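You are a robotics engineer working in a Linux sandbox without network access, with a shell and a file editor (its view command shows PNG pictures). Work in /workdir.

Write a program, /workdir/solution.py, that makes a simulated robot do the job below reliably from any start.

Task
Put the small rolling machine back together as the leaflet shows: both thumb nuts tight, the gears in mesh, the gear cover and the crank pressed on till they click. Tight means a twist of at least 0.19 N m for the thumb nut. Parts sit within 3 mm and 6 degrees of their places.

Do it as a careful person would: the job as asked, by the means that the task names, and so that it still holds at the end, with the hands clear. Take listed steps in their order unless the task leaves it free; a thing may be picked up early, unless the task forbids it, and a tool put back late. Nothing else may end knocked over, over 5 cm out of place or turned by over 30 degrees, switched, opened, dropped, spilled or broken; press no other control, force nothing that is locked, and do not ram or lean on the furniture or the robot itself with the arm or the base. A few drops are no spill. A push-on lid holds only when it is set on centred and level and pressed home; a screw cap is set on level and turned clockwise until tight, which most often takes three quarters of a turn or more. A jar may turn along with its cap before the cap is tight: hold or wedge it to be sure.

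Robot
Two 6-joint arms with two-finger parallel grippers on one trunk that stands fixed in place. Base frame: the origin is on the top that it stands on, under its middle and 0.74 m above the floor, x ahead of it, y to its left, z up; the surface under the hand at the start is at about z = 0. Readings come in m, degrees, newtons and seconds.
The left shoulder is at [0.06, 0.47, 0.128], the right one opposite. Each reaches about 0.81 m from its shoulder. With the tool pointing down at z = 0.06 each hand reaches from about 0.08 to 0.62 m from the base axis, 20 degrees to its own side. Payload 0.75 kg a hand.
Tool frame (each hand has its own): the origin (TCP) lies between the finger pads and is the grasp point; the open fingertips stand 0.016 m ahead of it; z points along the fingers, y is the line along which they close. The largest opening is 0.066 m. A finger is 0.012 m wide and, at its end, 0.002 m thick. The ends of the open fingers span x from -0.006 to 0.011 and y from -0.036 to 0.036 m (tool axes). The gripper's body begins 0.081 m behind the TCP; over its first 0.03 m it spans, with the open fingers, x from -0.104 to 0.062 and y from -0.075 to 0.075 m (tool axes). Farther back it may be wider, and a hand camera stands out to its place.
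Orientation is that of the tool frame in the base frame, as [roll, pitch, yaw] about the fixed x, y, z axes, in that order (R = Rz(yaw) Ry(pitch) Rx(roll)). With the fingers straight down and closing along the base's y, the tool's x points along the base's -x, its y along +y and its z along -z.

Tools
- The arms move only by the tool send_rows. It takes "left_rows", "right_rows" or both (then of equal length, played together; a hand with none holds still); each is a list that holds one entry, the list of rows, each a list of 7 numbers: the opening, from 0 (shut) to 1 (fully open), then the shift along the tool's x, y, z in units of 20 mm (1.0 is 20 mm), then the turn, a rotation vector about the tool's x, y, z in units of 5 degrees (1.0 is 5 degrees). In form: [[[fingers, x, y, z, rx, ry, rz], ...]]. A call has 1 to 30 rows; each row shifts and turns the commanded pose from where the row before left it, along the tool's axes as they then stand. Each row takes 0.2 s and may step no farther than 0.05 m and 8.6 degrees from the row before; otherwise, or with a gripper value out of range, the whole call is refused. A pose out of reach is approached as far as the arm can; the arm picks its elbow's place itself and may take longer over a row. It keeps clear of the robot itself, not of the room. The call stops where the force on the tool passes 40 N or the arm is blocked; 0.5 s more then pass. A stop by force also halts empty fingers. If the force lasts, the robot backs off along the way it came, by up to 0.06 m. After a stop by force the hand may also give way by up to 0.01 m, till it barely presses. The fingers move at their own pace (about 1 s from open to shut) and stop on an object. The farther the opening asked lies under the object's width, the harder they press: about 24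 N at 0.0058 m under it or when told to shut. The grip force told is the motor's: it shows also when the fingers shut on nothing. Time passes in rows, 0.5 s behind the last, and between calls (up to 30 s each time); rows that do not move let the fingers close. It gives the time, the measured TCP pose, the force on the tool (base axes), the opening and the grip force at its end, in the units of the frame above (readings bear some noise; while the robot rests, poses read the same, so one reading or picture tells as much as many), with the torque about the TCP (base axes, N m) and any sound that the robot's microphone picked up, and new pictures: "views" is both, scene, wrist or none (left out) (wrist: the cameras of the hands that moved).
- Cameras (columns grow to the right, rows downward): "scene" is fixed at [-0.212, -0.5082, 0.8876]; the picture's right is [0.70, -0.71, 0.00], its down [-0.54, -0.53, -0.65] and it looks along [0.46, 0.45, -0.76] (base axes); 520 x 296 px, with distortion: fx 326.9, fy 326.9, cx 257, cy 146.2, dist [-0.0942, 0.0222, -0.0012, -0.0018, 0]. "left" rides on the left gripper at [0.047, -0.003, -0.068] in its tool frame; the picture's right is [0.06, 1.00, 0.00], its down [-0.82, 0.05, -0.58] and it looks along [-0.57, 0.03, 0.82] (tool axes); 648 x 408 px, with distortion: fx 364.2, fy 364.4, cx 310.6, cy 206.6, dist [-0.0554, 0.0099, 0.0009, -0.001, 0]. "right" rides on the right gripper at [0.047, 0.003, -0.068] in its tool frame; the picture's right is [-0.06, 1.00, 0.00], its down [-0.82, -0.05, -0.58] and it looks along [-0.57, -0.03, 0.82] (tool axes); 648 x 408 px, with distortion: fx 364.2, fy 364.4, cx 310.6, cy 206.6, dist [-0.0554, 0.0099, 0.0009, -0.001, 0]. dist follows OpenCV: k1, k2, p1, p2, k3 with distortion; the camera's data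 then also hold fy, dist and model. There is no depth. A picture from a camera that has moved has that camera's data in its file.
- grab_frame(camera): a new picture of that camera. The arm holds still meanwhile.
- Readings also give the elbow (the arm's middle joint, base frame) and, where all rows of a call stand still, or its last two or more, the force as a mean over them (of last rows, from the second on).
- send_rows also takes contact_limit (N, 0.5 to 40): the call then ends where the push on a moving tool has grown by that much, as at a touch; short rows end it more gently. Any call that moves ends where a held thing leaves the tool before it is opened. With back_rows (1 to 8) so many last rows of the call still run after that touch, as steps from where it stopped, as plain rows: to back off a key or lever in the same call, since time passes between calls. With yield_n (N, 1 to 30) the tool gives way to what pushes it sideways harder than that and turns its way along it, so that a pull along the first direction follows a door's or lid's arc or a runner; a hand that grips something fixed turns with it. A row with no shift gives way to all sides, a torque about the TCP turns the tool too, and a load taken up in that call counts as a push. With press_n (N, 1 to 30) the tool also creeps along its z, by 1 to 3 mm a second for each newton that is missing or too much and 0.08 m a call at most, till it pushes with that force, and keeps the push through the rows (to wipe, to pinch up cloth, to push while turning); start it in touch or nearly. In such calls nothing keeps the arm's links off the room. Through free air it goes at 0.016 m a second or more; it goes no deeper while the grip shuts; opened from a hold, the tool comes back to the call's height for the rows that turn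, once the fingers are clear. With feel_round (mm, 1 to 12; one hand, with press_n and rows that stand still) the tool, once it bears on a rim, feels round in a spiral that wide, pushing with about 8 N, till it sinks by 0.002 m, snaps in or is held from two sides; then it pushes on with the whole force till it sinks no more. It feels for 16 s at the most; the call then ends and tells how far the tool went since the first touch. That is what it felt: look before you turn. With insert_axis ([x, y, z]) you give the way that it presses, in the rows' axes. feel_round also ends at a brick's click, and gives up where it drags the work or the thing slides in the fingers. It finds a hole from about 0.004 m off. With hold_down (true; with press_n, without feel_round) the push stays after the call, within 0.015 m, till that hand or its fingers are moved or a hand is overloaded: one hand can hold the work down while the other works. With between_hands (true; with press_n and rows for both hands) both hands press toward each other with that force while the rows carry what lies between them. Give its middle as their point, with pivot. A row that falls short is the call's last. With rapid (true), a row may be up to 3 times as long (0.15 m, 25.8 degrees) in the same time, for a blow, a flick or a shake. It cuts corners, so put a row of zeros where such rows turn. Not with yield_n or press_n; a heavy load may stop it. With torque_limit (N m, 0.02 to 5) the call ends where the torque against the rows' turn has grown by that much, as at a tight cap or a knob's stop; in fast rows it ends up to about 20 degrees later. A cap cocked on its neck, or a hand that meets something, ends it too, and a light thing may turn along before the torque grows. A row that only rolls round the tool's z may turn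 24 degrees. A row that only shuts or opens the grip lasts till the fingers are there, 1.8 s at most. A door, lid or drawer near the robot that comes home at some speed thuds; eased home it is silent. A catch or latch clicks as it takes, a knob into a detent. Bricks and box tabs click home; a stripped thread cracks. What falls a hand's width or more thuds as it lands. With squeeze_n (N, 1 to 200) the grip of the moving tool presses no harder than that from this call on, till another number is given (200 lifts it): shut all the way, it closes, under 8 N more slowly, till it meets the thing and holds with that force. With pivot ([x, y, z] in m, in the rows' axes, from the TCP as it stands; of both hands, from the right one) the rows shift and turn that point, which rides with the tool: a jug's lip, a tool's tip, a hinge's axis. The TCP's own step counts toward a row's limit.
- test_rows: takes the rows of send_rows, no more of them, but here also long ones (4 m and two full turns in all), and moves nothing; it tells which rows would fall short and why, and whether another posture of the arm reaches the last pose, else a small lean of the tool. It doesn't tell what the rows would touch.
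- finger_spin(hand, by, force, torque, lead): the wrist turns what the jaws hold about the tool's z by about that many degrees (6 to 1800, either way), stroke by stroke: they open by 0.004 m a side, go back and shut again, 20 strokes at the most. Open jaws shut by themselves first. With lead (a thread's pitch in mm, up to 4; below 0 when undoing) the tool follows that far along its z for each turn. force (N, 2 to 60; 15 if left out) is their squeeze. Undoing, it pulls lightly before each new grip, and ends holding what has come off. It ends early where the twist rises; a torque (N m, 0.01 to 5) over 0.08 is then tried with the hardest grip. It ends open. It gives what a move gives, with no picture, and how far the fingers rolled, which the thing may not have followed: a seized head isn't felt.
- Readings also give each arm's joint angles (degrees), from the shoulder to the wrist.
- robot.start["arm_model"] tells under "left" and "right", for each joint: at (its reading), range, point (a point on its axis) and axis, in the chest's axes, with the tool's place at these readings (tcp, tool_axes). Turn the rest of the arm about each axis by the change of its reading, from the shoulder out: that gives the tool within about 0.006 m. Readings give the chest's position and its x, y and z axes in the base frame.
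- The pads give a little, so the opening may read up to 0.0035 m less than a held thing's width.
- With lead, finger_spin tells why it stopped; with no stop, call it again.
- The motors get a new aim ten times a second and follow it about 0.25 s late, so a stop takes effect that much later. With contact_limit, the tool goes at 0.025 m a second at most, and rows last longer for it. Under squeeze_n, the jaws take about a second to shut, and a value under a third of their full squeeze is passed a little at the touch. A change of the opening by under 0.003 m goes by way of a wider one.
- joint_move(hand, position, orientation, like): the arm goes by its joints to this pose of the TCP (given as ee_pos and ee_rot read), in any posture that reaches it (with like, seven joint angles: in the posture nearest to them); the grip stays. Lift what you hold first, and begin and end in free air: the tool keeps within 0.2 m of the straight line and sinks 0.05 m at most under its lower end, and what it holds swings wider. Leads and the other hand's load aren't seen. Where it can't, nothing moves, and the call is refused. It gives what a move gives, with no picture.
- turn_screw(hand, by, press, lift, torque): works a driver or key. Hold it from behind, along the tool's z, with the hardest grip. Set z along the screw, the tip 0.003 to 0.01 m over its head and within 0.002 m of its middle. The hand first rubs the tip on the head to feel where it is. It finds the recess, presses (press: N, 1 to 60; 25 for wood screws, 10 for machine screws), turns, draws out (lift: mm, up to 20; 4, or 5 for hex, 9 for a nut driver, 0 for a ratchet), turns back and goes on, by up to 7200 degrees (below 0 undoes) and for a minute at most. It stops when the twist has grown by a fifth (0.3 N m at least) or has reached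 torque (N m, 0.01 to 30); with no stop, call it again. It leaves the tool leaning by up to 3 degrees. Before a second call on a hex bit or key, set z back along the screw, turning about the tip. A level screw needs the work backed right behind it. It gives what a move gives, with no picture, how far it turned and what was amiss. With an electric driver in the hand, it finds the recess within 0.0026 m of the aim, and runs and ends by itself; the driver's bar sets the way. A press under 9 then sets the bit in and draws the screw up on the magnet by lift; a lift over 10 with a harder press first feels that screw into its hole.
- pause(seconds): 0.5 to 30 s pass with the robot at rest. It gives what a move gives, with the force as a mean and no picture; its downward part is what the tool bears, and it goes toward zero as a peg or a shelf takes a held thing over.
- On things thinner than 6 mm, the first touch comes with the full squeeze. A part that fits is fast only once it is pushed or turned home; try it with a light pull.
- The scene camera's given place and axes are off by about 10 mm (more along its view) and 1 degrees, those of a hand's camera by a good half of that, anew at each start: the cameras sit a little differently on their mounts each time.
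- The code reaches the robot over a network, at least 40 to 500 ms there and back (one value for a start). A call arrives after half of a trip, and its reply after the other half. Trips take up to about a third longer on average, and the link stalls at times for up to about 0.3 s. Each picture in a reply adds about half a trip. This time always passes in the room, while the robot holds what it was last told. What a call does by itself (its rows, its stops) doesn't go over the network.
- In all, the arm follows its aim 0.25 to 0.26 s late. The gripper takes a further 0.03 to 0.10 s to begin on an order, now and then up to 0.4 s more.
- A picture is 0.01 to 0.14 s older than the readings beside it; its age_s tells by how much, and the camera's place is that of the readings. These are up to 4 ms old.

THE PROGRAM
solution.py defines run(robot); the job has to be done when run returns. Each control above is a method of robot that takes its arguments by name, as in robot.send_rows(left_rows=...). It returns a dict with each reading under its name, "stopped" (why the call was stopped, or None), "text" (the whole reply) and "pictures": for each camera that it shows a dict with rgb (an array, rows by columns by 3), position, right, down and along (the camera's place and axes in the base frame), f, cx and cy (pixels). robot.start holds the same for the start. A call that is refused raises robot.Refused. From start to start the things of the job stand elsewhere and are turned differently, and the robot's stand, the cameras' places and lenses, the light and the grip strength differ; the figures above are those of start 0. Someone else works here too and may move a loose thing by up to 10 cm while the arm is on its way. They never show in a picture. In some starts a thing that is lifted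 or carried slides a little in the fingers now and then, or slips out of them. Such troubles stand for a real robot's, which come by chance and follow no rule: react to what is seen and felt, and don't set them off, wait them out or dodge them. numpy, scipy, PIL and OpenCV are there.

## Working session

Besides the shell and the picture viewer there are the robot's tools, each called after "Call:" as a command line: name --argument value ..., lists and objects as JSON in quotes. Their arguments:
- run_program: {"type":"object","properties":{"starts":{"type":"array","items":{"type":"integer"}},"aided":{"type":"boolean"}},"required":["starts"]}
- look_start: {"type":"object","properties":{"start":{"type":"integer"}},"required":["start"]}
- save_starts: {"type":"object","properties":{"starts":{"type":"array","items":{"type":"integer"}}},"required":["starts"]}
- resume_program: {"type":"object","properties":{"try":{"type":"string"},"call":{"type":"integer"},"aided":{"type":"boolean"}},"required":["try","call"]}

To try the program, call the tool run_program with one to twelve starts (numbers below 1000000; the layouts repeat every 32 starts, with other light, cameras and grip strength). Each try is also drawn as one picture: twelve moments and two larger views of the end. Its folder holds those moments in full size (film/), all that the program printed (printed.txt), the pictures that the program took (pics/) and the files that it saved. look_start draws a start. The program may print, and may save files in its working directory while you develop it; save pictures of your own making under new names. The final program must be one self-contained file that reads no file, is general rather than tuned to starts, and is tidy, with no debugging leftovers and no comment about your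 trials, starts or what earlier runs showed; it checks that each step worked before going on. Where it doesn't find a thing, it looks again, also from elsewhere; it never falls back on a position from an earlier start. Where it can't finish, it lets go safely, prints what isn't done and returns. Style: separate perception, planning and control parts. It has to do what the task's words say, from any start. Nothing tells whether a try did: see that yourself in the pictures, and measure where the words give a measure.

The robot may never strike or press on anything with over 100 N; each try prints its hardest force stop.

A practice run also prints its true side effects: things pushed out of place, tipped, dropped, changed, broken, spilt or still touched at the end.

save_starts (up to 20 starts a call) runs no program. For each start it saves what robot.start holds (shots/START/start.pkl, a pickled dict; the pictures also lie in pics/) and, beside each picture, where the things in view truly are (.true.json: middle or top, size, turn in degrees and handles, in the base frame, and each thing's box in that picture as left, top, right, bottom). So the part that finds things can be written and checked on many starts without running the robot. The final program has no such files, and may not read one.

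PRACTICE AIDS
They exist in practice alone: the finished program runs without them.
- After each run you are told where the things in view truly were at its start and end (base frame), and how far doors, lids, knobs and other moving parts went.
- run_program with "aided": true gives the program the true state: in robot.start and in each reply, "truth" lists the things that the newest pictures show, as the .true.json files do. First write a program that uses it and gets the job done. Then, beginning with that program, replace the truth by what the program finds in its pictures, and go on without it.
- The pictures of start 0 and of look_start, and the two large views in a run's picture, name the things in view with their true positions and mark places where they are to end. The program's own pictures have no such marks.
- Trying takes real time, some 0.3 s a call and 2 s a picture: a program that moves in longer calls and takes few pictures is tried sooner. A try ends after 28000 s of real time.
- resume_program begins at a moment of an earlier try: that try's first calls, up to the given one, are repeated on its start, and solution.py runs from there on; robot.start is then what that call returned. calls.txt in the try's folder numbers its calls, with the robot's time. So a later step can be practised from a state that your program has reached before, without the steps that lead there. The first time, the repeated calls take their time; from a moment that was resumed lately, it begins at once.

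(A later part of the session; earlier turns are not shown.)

```bash
cd /workdir && wc -l src/*.py && cat tools/build.py
```

```text
   193 src/a_base.py
   220 src/b_shapes.py
   220 src/c_kit.py
   325 src/d_vision.py
   356 src/e_scan.py
    27 src/f_bench.py
   207 src/g_plan.py
   249 src/h_grasp.py
   184 src/i_arm.py
   264 src/j_crew.py
   173 src/k_fetch.py
   247 src/l_fit.py
   134 src/m_job.py
  2799 total
import sys,glob
parts=[open(f).read() for f in sorted(glob.glob('/workdir/src/*.py'))]
s=''.join(parts)
if len(sys.argv)==1: s=''.join(l for l in s.splitlines(True) if not l.rstrip().endswith('#dev'))
for extra in sys.argv[1:]: s+='\n\n'+open(f'/workdir/x/{extra}.py').read()
compile(s,'solution.py','exec');open('/workdir/solution.py','w').write(s);print(len(s.splitlines()),'lines')
```

```bash
cd /workdir && cat src/a_base.py src/b_shapes.py src/c_kit.py
```

```text
"""Put the small rolling machine together.

The file has four parts: geometry and the models of robot and kit, perception,
planning, and control with the steps of the leaflet.  Lengths are in metres,
angles in radians, and poses are 4 x 4 matrices.
"""
import copy
import itertools
import re
from dataclasses import dataclass
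from functools import cached_property, lru_cache

import cv2
import numpy as np
from scipy.spatial import cKDTree
from scipy.spatial.transform import Rotation

MM = 1e-3
DEG = np.pi / 180
X, Y, Z = np.eye(3)


class Trouble(Exception):
    """A step did not work out."""


# ---------------------------------------------------------------------------
# Geometry
# ---------------------------------------------------------------------------

def rot(vector):
    return cv2.Rodrigues(np.asarray(vector, float))[0]


def rotvec(R):
    return Rotation.from_matrix(R).as_rotvec()


def pose(R=np.eye(3), p=(0, 0, 0)):
    T = np.eye(4)
    T[:3, :3] = R
    T[:3, 3] = p
    return T


def shift(x=0.0, y=0.0, z=0.0):
    return pose(p=(x, y, z))


def upright(p, yaw=0.0):
    return pose(rot(yaw * Z), p)


def twist(x):
    return pose(rot(x[3:6]), x[:3])


def untwist(T):
    return np.r_[T[:3, 3], rotvec(T[:3, :3])]


def inv(T):
    return pose(T[:3, :3].T, -T[:3, :3].T @ T[:3, 3])


def apply(T, points):
    return np.asarray(points) @ T[:3, :3].T + T[:3, 3]


def norm(v):
    return np.linalg.norm(v, axis=-1)


def unit(v):
    return v / (norm(v)[..., None] + 1e-12)


def wrap(angle, period=2 * np.pi):
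    return (angle + period / 2) % period - period / 2


def yaw_of(T):
    return np.arctan2(T[1, 0] - T[0, 1], T[0, 0] + T[1, 1])


def lean_of(T):
    return np.arccos(np.clip(T[2, 2], -1, 1))


def yaw_to(v):
    return np.arctan2(v[1], v[0])


def blend(A, B, t):
    """The pose a fraction t of the way from A to B."""
    R = A[:3, :3] @ rot(t * rotvec(A[:3, :3].T @ B[:3, :3]))
    return pose(R, A[:3, 3] + t * (B[:3, 3] - A[:3, 3]))


def level_fit(model, seen):
    """The pose on the table that best carries points in x and y onto others."""
    a, b = (points @ [1, 1j] for points in (model, seen))
    turn = np.angle(np.vdot(a - a.mean(), b - b.mean()))
    origin = b.mean() - np.exp(1j * turn) * a.mean()
    return upright((origin.real, origin.imag, 0), turn)


def sigmas(*values):
    """Three lengths in mm and three angles in degrees, as a twist."""
    return np.array(values, float) * np.repeat([MM, DEG], 3)


# ---------------------------------------------------------------------------
# The arm's kinematics
# ---------------------------------------------------------------------------

class Chain:
    """One arm: the pose that its joints read, and the pose that it truly has."""

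    ELBOW = np.array([0.0594, 0.0, 0.3])
    FOREARM = 0.3
    HAND = 0.1995
    LOW = np.array([-150, -70, 24, -120, 12, -168]) * DEG
    HIGH = np.array([150, 66, 168, 120, 121, 168]) * DEG

    def __init__(self, side, shoulder):
        self.sign = 1 if side == "left" else -1
        self.shoulder = np.array(shoulder, float)
        self.offsets = np.zeros(6)
        self.sag = np.zeros(3)

    def links(self, q):
        """The tool's pose, and the axis of each joint with a point on it."""
        s = self.sign
        waist = rot(-s * q[0] * Z)
        upper = waist @ rot(q[1] * Y)
        fore = upper @ rot(q[2] * Y)
        roll = fore @ rot(-s * q[3] * Z)
        hand = roll @ rot(q[4] * Y) @ rot(-s * q[5] * Z)
        elbow = self.shoulder + upper @ self.ELBOW
        wrist = elbow + self.FOREARM * fore[:, 2]
        axes = np.array([-s * Z, waist[:, 1], waist[:, 1], -s * fore[:, 2], roll[:, 1], -s * hand[:, 2]])
        points = np.array([self.shoulder, self.shoulder, elbow, wrist, wrist, wrist])
        return pose(hand, wrist + self.HAND * hand[:, 2]), axes, points

    def forward(self, q):
        return self.links(q)[0]

    def inverse(self, T):
        """Joints for a pose, elbow up and wrist bent down; None beyond the arm's length."""
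        s = self.sign
        w = T[:3, 3] - self.HAND * T[:3, 2] - self.shoulder
        upper, far = norm(self.ELBOW), norm(w)
        if not 0.05 < far < upper + self.FOREARM:
            return None
        knee = np.arctan2(self.ELBOW[0], self.ELBOW[2])
        inner = np.arccos((upper ** 2 + far ** 2 - self.FOREARM ** 2) / (2 * upper * far))
        bend = np.arccos((far ** 2 - upper ** 2 - self.FOREARM ** 2) / (2 * upper * self.FOREARM))
        heading = np.arctan2(w[1], w[0])
        lift = np.arctan2(norm(w[:2]), w[2]) - inner - knee
        M = (rot(heading * Z) @ rot((lift + bend + knee) * Y)).T @ T[:3, :3]
        return np.array([-s * heading, lift, bend + knee, -s * np.arctan2(M[1, 2], M[0, 2]),
                         np.arccos(np.clip(M[2, 2], -1, 1)), -s * np.arctan2(M[2, 1], -M[2, 0])])

    def jacobian(self, q, point=None):
        T, axes, points = self.links(q)
        point = T[:3, 3] if point is None else point
        return np.vstack([np.cross(axes, point - points).T, axes.T])

    @staticmethod
    def levers(q):
        """How far out the upper arm, the forearm and the hand point."""
        upper, fore = np.sin(q[1] + 0.2), np.sin(q[1] + q[2])
        return upper, fore, fore * np.cos(q[4]) + np.cos(q[1] + q[2]) * np.sin(q[4]) * np.cos(q[3])

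    def slack(self, q, offsets=None, sag=None):
        """How far each joint truly stands from its reading."""
        slack = np.array(self.offsets if offsets is None else offsets)
        sag = self.sag if sag is None else sag
        upper, fore, hand = self.levers(q)
        slack[[1, 2, 4]] += sag * [upper + 0.6 * fore, fore - 1, hand]
        return slack

    def true_pose(self, q):
        return self.forward(q + self.slack(q))

    def joints_for(self, T):
        """The readings at which the tool truly has this pose; None if out of reach."""
        true = self.inverse(T)
        if true is None:
            return None
        q = true - self.slack(true - self.offsets)
        return q if np.all(q > self.LOW) and np.all(q < self.HIGH) else None


# ---------------------------------------------------------------------------
# Shapes: what a thing looks like, and the room that it takes
# ---------------------------------------------------------------------------

class Shape:
    """Edges for the camera and solids for hiding and collisions; built in mm.

    An edge's sign is 1 where it is darker to its left, -1 where it is darker to
    its right, and 0 where that depends on the background.  Turns about z by the
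    period change nothing; a round thing has the period 0.  A reversible thing
    is the same upside down.
    """

    def __init__(self, name, pitch=1.5, period=2 * np.pi, reversible=False):
        self.name, self.pitch, self.period, self.reversible = name, pitch, period, reversible
        self.points, self.tangents, self.signs = np.zeros((0, 3)), np.zeros((0, 3)), np.zeros(0)
        self.flanks, self.cylinders, self.boxes = [], [], []
        self.underside = None

    def _add(self, points, tangents, sign):
        self.points = np.vstack([self.points, points * MM])
        self.tangents = np.vstack([self.tangents, tangents])
        self.signs = np.r_[self.signs, np.broadcast_to(sign, len(points))]
        return self

    def line(self, a, b, sign=0, pitch=None):
        a, b = np.array(a, float), np.array(b, float)
        n = max(1, int(norm(b - a) / (pitch or self.pitch)) - 1)
        t = np.arange(1, n + 1)[:, None] / (n + 1)
        return self._add(a + t * (b - a), np.tile(unit(b - a), (n, 1)), sign)

    def frame(self, hx, hy, z, x=0, sign=0, pitch=None):
        corners = [(x - hx, -hy, z), (x + hx, -hy, z), (x + hx, hy, z), (x - hx, hy, z)]
        for a, b in zip(corners, corners[1:] + corners[:1]):
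            self.line(a, b, sign, pitch)
        return self

    def ring(self, r, z, x=0, sign=0):
        a = np.linspace(0, 2 * np.pi, max(16, int(2 * np.pi * r / self.pitch)), endpoint=False)
        c, s = np.cos(a), np.sin(a)
        return self._add(np.c_[x + r * c, r * s, z + 0 * a], np.c_[-s, c, 0 * a], sign)

    def flank(self, r, z0, z1, x=0, pitch=None):
        """The two lines along which a cylinder stands out from its background."""
        n = max(2, int((z1 - z0) / (pitch or self.pitch)))
        self.flanks.append((x * MM, r * MM, (z0 + (np.arange(n) + 0.5) * (z1 - z0) / n) * MM))
        return self

    def cylinder(self, r, z0, z1, x=0):
        self.cylinders.append(np.array([x, r, z0, z1]) * MM)
        return self

    def box(self, hx, hy, z0, z1, x=0, y=0):
        self.boxes.append(np.array([[x - hx, y - hy, z0], [x + hx, y + hy, z1]]) * MM)
        return self

    def join(self, other, x, z, edges=True):
        """Take in another shape that stands at x and z."""
        offset = np.array([x, 0, z]) * MM
        self.cylinders += [c + offset[[0, 1, 2, 2]] for c in other.cylinders]
        self.boxes += [b + offset for b in other.boxes]
        if edges:
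            self.flanks += [(fx + offset[0], r, heights + offset[2]) for fx, r, heights in other.flanks]
            self._add((other.points + offset) / MM, other.tangents, other.signs)
        return self

    def below(self):
        """A copy to take further edges, which count when the shape is seen from the side or from below."""
        self.underside = Shape(self.name, self.pitch).join(self, 0, 0)
        return self.underside

    def facing(self, eye):
        return self.underside if self.underside and eye[2] < 0.55 * norm(eye) else self

    def edges(self, eye):
        """Points, tangents and signs of the edges as seen from a place in the shape's frame."""
        model = self.facing(eye)
        points, tangents, signs = [model.points], [model.tangents], [model.signs]
        for x, r, heights in model.flanks:
            to_eye = eye[:2] - [x, 0]
            if norm(to_eye) < 1.3 * r:
                continue
            for side in (-1, 1):
                a = np.arctan2(to_eye[1], to_eye[0]) + side * np.arccos(r / norm(to_eye))
                points.append(np.c_[x + r * np.cos(a) + 0 * heights, r * np.sin(a) + 0 * heights, heights])
                tangents.append(np.tile(Z, (len(heights), 1)))
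                signs.append(0 * heights)
        return np.vstack(points), np.vstack(tangents), np.concatenate(signs)

    def hides(self, points, eye, grow):
        """Which points the solids, grown by so much, hide from the eye."""
        ray = eye - points
        ray[np.abs(ray) < 1e-9] = 1e-9
        hidden = np.zeros(len(points), bool)
        for low, high in self.boxes:
            t0, t1 = (low - grow - points) / ray, (high + grow - points) / ray
            enter, leave = np.minimum(t0, t1).max(1), np.maximum(t0, t1).min(1)
            hidden |= np.maximum(enter, 0) < np.minimum(leave, 1)
        for x, r, z0, z1 in self.cylinders:
            p, d = points[:, :2] - [x, 0], ray[:, :2]
            dd = (d * d).sum(1)
            middle = -(p * d).sum(1) / dd
            half = np.sqrt(np.maximum(middle ** 2 - ((p * p).sum(1) - (r + grow) ** 2) / dd, 0))
            t0, t1 = (z0 - grow - points[:, 2]) / ray[:, 2], (z1 + grow - points[:, 2]) / ray[:, 2]
            enter = np.maximum(middle - half, np.minimum(t0, t1))
            leave = np.minimum(middle + half, np.maximum(t0, t1))
            hidden |= np.maximum(enter, 0) < np.minimum(leave, 1)
        return hidden

    def distance(self, points):
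        """How far points are from the solids; below 0 inside."""
        gaps = []
        if self.boxes:
            low, high = np.array(self.boxes).transpose(1, 0, 2)[:, :, None]
            gaps.append(np.maximum(low - points, points - high))
        for x, r, z0, z1 in self.cylinders:
            side = np.hypot(points[:, 0] - x, points[:, 1]) - r
            gaps.append(np.c_[side, np.minimum(side, 0), np.maximum(z0 - points[:, 2], points[:, 2] - z1)][None])
        gaps = np.concatenate(gaps)
        outside = np.maximum(gaps, 0)
        return (np.sqrt(np.einsum("snk,snk->sn", outside, outside)) + np.minimum(gaps.max(2), 0)).min(0)

    @cached_property
    def solid_corners(self):
        a = np.arange(24) * np.pi / 6
        drums = [np.c_[x + r * np.cos(a), r * np.sin(a), np.repeat(ends, 12)] for x, r, *ends in self.cylinders]
        return drums + [np.array(list(itertools.product(*box.T))) for box in self.boxes]

    @cached_property
    def corners(self):
        return np.vstack(self.solid_corners)

    @cached_property
    def bounds(self):
        return np.array([self.corners.min(0), self.corners.max(0)])

    @cached_property
    def spins(self):
        """The turns about z that change nothing."""
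        period = self.period or 15 * DEG
        return [upright((0, 0, 0), k * period) for k in range(round(2 * np.pi / period))]

    @cached_property
    def symmetries(self):
        flip = pose(rot(np.pi * X), self.bounds[1] * Z)
        return self.spins + [flip @ spin for spin in self.spins if self.reversible]

    @cached_property
    def size(self):
        return np.ptp(self.bounds, axis=0).max()

    @cached_property
    def skin(self):
        """Points all over the solids."""
        def steps(a, b, pitch):
            return np.linspace(a, b, int((b - a) / pitch) + 2)
        points = []
        for low, high in self.boxes:
            pitch = max(6 * MM, norm(high - low) / 18)
            grid = np.array(list(itertools.product(*(steps(a, b, pitch) for a, b in zip(low, high)))))
            points.append(grid[np.any(np.isclose(grid, low) | np.isclose(grid, high), 1)])
        for x, r, z0, z1 in self.cylinders:
            pitch = max(6 * MM, r / 2)
            a, z = (v.ravel() for v in np.meshgrid(steps(0, 2 * np.pi, pitch / r)[1:], steps(z0, z1, pitch)))
            points += [np.c_[x + r * np.cos(a), r * np.sin(a), z], [[x, 0, z1]]]
        return np.vstack(points)


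@dataclass(eq=False)
class Thing:
    shape: Shape
    pose: np.ndarray

    @property
    def middle(self):
        return apply(self.pose, self.shape.bounds.mean(0))

    @property
    def skin(self):
        return apply(self.pose, self.shape.skin)

    @property
    def heights(self):
        """Of its lowest and its highest point."""
        heights = apply(self.pose, self.shape.corners)[:, 2]
        return heights.min(), heights.max()

    def distance(self, points):
        return self.shape.distance(apply(inv(self.pose), np.atleast_2d(points)))

    def hides(self, points, eye):
        return self.shape.hides(apply(inv(self.pose), points), apply(inv(self.pose), eye), 0.6 * MM)


@lru_cache(None)
def hand_shape(gap, sweep=0):
    """The room that a hand takes with its fingers so many mm apart and opening by so many more, in the tool's frame."""
    shape = Shape("hand")
    slices = [(16, 12, -2, 9.5, 3.5), (12, 7, -4, 10.5, 5.5), (7, 0, -7, 12, 8.5), (0, -8, -10, 14, 11.5),
              (-8, -16, -13, 16, 15), (-16, -24, -16, 18, 18.5), (-24, -34, -20, 22, 23), (-34, -76, -27, 30, 27)]
    for front, back, x0, x1, thick in slices:
        inner, outer = gap / 2 + (16 - front) * 0.1, (gap + sweep) / 2 + thick
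        for side in (-1, 1):
            shape.box((x1 - x0) / 2, (outer - inner) / 2, back, front, (x0 + x1) / 2, side * (outer + inner) / 2)
    rail, camera, motor = (20, 77, -102, -73), (24, 14, -98, -64, 44), (62, 33, -138, -96, -46)
    return shape.box(*rail).box(34, 55, -102, -83, -4).box(*camera).box(*motor).cylinder(42, -225, -130)


def finger_shape(opening):
    """The outlines that the fingers show to their own camera, in the tool's frame."""
    shape = Shape("fingers", 1.2)
    for side in (1, -1):
        def at(x, y, z):
            return x, side * (y + opening / MM / 2), z
        shape.line(at(-1.2, 0, 16), at(6.5, 0, 16), -side, 1.0)
        shape.line(at(-1.2, 0, 16), at(-25.5, 6.7, -50.3), side, 2.2)
        shape.line(at(8.92, 2.13, 15), at(12.0, 8.87, -0.4), -side, 1.0)
    return shape


# The kit, in mm.  Each part has its origin in its lowest face and z up; the
# machine's frame is that of the housing, with x toward the long roller.
DECK, ROD_TOP, PLATE_SEAT = 26, 156, 136
ROD_X, SLOT_X, ROLLER_X = 54, 32, 13
STUB, BARREL_TOP = 11, 120.5
TOOTH = 36 * DEG


def housing_shape():
    shape = Shape("end housing", 2.0).frame(66, 33, DECK, pitch=4).box(66, 33, 0, DECK)
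    shape.ring(6.45, DECK, ROLLER_X, 1).ring(4.4, DECK, -ROLLER_X, 1)
    for side in (-1, 1):
        shape.frame(3.4, 10.45, DECK, side * SLOT_X, 1, 3).cylinder(3, DECK, ROD_TOP, side * ROD_X)
        shape.flank(2.95, DECK + 8, 138, side * ROD_X, 5).ring(2.5, ROD_TOP, side * ROD_X)
    return shape


def roller_shape(name, length):
    shape = Shape(name, period=0).cylinder(4, 0, length - 1.5).cylinder(12.5, STUB + 0.5, BARREL_TOP - 0.5)
    shape.ring(12.05, BARREL_TOP).ring(12.5, STUB + 0.5).flank(12.5, STUB + 3, BARREL_TOP - 2, pitch=4)
    shape.ring(2.5, length).flank(4, BARREL_TOP + 2, length - 2, pitch=2).below().flank(4, 1.5, STUB - 1)
    return shape


def wiper_shape():
    shape = Shape("blue wiper", 1.5, np.pi, True).box(2.55, 10.05, 0, 120).frame(2.55, 10.05, 120).frame(2.55, 10.05, 0)
    for x, y in itertools.product((-2.55, 2.55), (-10.05, 10.05)):
        shape.line((x, y, 0), (x, y, 120), pitch=4)
    return shape


def plate_shape():
    shape = Shape("side plate", 1.5, np.pi, True).box(66, 27, 0, 6).frame(66, 27, 6, pitch=3.5)
    for side in (-1, 1):
        shape.ring(7.4, 6, side * ROLLER_X).ring(3.6, 6, side * ROD_X)
    return shape


def gear_shape():
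    shape = Shape("brass gear", 1.1, TOOTH, True).ring(4.4, 10, sign=1).cylinder(14.5, 0, 10)
    for k, side in itertools.product(range(10), (-1, 1)):
        a, b, c = np.array([[9.7, side * 1.7, 10], [12.5, side * 1.62, 10], [15, side * 0.8, 10]]) @ rot(-k * TOOTH * Z)
        shape.line(a, b, pitch=0.9).line(b, c, pitch=0.8)
    return shape


def cover_shape():
    shape = Shape("gear cover", 1.3, np.pi).box(34, 21, 0, 26).frame(34, 21, 26, pitch=2.5)
    underside = shape.ring(4.8, 26, ROLLER_X, 1).ring(4.8, 26, -ROLLER_X, 1).below()
    underside.frame(34, 21, 0, pitch=2.5).frame(31, 18, 0, sign=-1, pitch=2.5)
    for x, y in itertools.product((-34, 34), (-21, 21)):
        underside.line((x, y, 0), (x, y, 26), pitch=2.5)
    return shape


def crank_shape():
    shape = Shape("crank", 1.3).cylinder(8.4, 0, 18).ring(8.6, 18).flank(8.35, 2, 16)
    shape.cylinder(8.7, 4, 35, 65).ring(8.7, 34.3, 65).flank(8.85, 12, 32, 65, 2).box(32, 6.5, 0, 4, 40)
    shape.line((9, 6.55, 4), (56, 6.55, 4), pitch=2).line((9, -6.55, 4), (56, -6.55, 4), pitch=2)
    shape.below().ring(8.4, 0).line((9, 6.55, 0), (71, 6.55, 0), pitch=2).line((9, -6.55, 0), (71, -6.55, 0), pitch=2)
    return shape


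HOUSING, WIPER, PLATE = housing_shape(), wiper_shape(), plate_shape()
GEAR, COVER, CRANK = gear_shape(), cover_shape(), crank_shape()
LONG_ROLLER, SHORT_ROLLER = roller_shape("long roller", 168), roller_shape("short roller", 152)
TUBE = Shape("spacer tube", 1.2, 0, True).cylinder(6.4, 0, 110).ring(6.45, 110).ring(3.64, 110, sign=1)
TUBE.ring(6.5, 0).flank(6.5, 2, 108, pitch=4)
BUSH = Shape("nylon bush", 1.3, 0).cylinder(10.4, 6.2, 14).cylinder(7, 0, 6.2).ring(10.43, 14).ring(10.43, 6.25)
BUSH.ring(4.35, 14, sign=1).below().ring(7, 0).ring(4.35, 0, sign=-1).flank(10.4, 6.7, 13.5).flank(7, 0.5, 5.5)
NUT = Shape("thumb nut", 1.3, 0).cylinder(12.6, 7.4, 16.6).cylinder(7, 0, 7.4).ring(12.44, 17).ring(12.74, 7.4)
NUT.ring(3.54, 17, sign=1).below().ring(7, 0).ring(3.5, 0, sign=-1).flank(12.6, 8, 16).flank(7, 0.5, 6.5)

# The tall parts wait in a rack, the others on the table or on a low rest.
RACKED = [(LONG_ROLLER, (-60, 35, 9)), (SHORT_ROLLER, (0, 35, 9)), (TUBE, (60, 35, 20)),
          (WIPER, (-60, -35, 6)), (WIPER, (0, -35, 6)), (TUBE, (60, -35, 20))]
LOOSE = {HOUSING: 1, PLATE: 1, COVER: 1, CRANK: 1, GEAR: 2, BUSH: 2, NUT: 2}
PLATE_REST = 12 * MM
REST = Shape("rest").box(6, 40, 0, 11, 34).box(6, 40, 0, 11, -34)
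RACK = Shape("rack").box(90, 65, 0, 20).box(3, 3, 20, 40, 60, 35).box(3, 3, 20, 40, 60, -35)
MAST = Shape("mast").cylinder(48, 0, 110).cylinder(40, 110, 450, -25)
FOOT = Shape("foot of an arm").cylinder(105, 0, 22).cylinder(65, 22, 55)
ARM_LINK = Shape("link of an arm").cylinder(55, -30, 330)
ARM_HAND = Shape("other hand").box(105, 90, -215, -60, -15).box(45, 75, -60, 25)
LEAFLET_HEIGHT, LEAFLET_LEAN = 0.265, 0.44

# The logarithms of red to green, of blue to green, and of brightness to that of the table.
TINTS = {LONG_ROLLER: (0, -0.45, -0.45), SHORT_ROLLER: (0, -0.45, -0.45), WIPER: (-0.7, 0.8, -0.8), TUBE: (-0.1, -0.3, -2),
         PLATE: (-0.2, -0.1, 0.5), BUSH: (-0.15, -0.15, 0.8), NUT: (-0.15, -0.25, 0), GEAR: (0.25, -1.9, -0.2),
         COVER: (-2, 0, -0.3), CRANK: (-0.3, -0.1, -0.1)}

# The turns from upright in which a fallen part can come to rest, by how many grips it takes to undo them.
FALLS = {LONG_ROLLER: [90 * Y], SHORT_ROLLER: [90 * Y], TUBE: [90 * Y], WIPER: [90 * Y, 90 * X], GEAR: [90 * Y],
         BUSH: [61 * Y, 90 * Y, 180 * Y], NUT: [53 * Y, 90 * Y, 180 * Y], COVER: [90 * Y, 180 * Y, 90 * X],
         CRANK: [90 * X, -90 * X]}


def laid(shape, R):
    """The pose of a shape that is turned like this and lies on the table, with its middle over the origin."""
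    return pose(R, np.r_[-(R @ shape.bounds.mean(0))[:2], -(shape.corners @ R[2]).min()])


def resting(shape):
    """The ways in which a thing may rest on the table, upright first."""
    return [laid(shape, rot(turn * DEG)) for turn in [0 * Z] + FALLS.get(shape, [])]


def laid_out(shape):
    """How a loose part rests at the start."""
    return shift(z=PLATE_REST * (shape is PLATE))


def nearest_rest(thing):
    """(angle, index, pose): the way of resting that a thing is nearest to, and the like-looking pose that matches it."""
    T = thing.pose
    if thing.shape.period == 0:
        T = T @ upright((0, 0, 0), yaw_to(-T[2]))
    return min(((np.arccos(min((T @ turn)[2, :3] @ rest[2, :3], 1)), index, T @ turn) for turn in thing.shape.symmetries
                for index, rest in enumerate(resting(thing.shape))), key=lambda option: round(option[0], 6))


def settled(thing, tolerance=4 * DEG):
    """A measured thing, put level and on the table if it nearly is."""
    angle, index, T = nearest_rest(thing)
    if angle < tolerance:
        up = T[:3, :3] @ resting(thing.shape)[index][2, :3]
        T = pose(p=thing.middle) @ pose(rot(angle * unit(np.cross(up, Z)))) @ pose(p=-thing.middle) @ T
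    lowest = Thing(thing.shape, T).heights[0]
    return Thing(thing.shape, shift(z=-lowest * (lowest < 3.5 * MM)) @ T)


def is_tall(shape):
    return shape.bounds[1, 2] > 0.1


@dataclass(frozen=True, eq=False)
class Pinch:
    """A place on a part's axis at which the fingers can hold it; lengths in mm."""
    width: float             # between the fingers
    middle: float            # height of what they hold
    tips: float              # the fingertips stay above this height on a part that is set down upright
    turns: tuple = (0 * Z,)  # in degrees, from a tool that closes along the part's y
    pads: tuple = (1,)       # places across the pads, along the tool's x


PINCHES = {
    LONG_ROLLER: [Pinch(25, 104, 97)], SHORT_ROLLER: [Pinch(25, 104, 97)], TUBE: [Pinch(12, 93, 86)],
    WIPER: [Pinch(20, 103, 96, pads=(4, 0)), Pinch(5, 103, 96, (90 * Z,))], PLATE: [Pinch(54, 2, -5)],
    BUSH: [Pinch(20, 10, 7.7)], NUT: [Pinch(24, 12, 8.5)], GEAR: [Pinch(28.5, 5, 2.3)],
    COVER: [Pinch(42, 13, 9), Pinch(26, 13, 9, (90 * X, -90 * X))],
    CRANK: [Pinch(16.8, 9, 4, (0 * Z, 180 * Z)), Pinch(16.8, 15, 5.5, (90 * Z, -90 * Z))],
}


@dataclass(eq=False)
class Berth:
    """A pose of a part, which it enters and leaves straight up and down over so much height."""
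    pose: np.ndarray
    rise: float = 30 * MM
    falls: tuple = (0,)      # heights from which the part may be left to slide into it


@dataclass(frozen=True)
class Step:
    """Where a part goes in the machine; the heights are those of its foot, in mm."""
    shape: Shape
    x: float
    gates: tuple             # where it has to find its way onto or into something
    seat: float              # where it ends

    @property
    def rest(self):
        """Where it comes to rest when it is set on; a nut then stands on its thread."""
        return self.seat + THREAD * (self.shape is NUT)

    @property
    def clicks(self):
        return self.shape in (COVER, CRANK)

    def place(self, yaw=0.0):
        """The part's pose in the machine when it has been set on."""
        return upright((self.x * MM, 0, self.rest * MM), yaw)

    def berth(self, machine, yaw):
        """A tube may be left to slide down the rest of its rod."""
        return Berth(machine.pose @ self.place(yaw), self.rise, (0, 0.03, 0.06) if self.shape is TUBE else (0,))

    @property
    def rise(self):
        """From there up to where it is free of the machine, in m."""
        return (max(self.gates[0], LONG_TOP * (self.shape is COVER)) + 8 - self.rest) * MM


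LONG_TOP, SHORT_TOP, ROD_LEDGE, PLATE_TOP, GEAR_TOP, THREAD = 183, 167, 140, 142, 160, 7
STEPS = [
    Step(LONG_ROLLER, ROLLER_X, (DECK,), DECK - STUB), Step(SHORT_ROLLER, -ROLLER_X, (DECK,), DECK - STUB),
    Step(WIPER, SLOT_X, (DECK,), 14), Step(WIPER, -SLOT_X, (DECK,), 14),
    Step(TUBE, ROD_X, (ROD_TOP, ROD_LEDGE), DECK), Step(TUBE, -ROD_X, (ROD_TOP, ROD_LEDGE), DECK),
    Step(PLATE, 0, (LONG_TOP, SHORT_TOP, ROD_TOP, ROD_LEDGE), PLATE_SEAT),
    Step(BUSH, ROLLER_X, (LONG_TOP, PLATE_TOP), PLATE_SEAT), Step(BUSH, -ROLLER_X, (SHORT_TOP, PLATE_TOP), PLATE_SEAT),
    Step(NUT, ROD_X, (ROD_TOP,), PLATE_TOP), Step(NUT, -ROD_X, (ROD_TOP,), PLATE_TOP),
    Step(GEAR, ROLLER_X, (LONG_TOP,), 150), Step(GEAR, -ROLLER_X, (SHORT_TOP, GEAR_TOP), 150),
    Step(COVER, 0, (GEAR_TOP,), PLATE_TOP), Step(CRANK, ROLLER_X, (LONG_TOP,), 168),
]


@lru_cache(None)
def machine_shape(done, without=None):
    """The machine after so many steps, if need be without the part of one of them."""
    shape = Shape("machine").join(HOUSING, 0, 0, done < 7)
    for step in STEPS[:done]:
        if step is not without:
            shape.join(step.shape, step.x, step.seat, done >= 7 and step.shape not in (GEAR, WIPER, TUBE))
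    for side in (-1, 1):
        shape.flank(2.9, 143, ROD_TOP - 1, side * ROD_X, 2)
        if done >= 7:
            shape.ring(2.5, ROD_TOP, side * ROD_X)
    return shape
```

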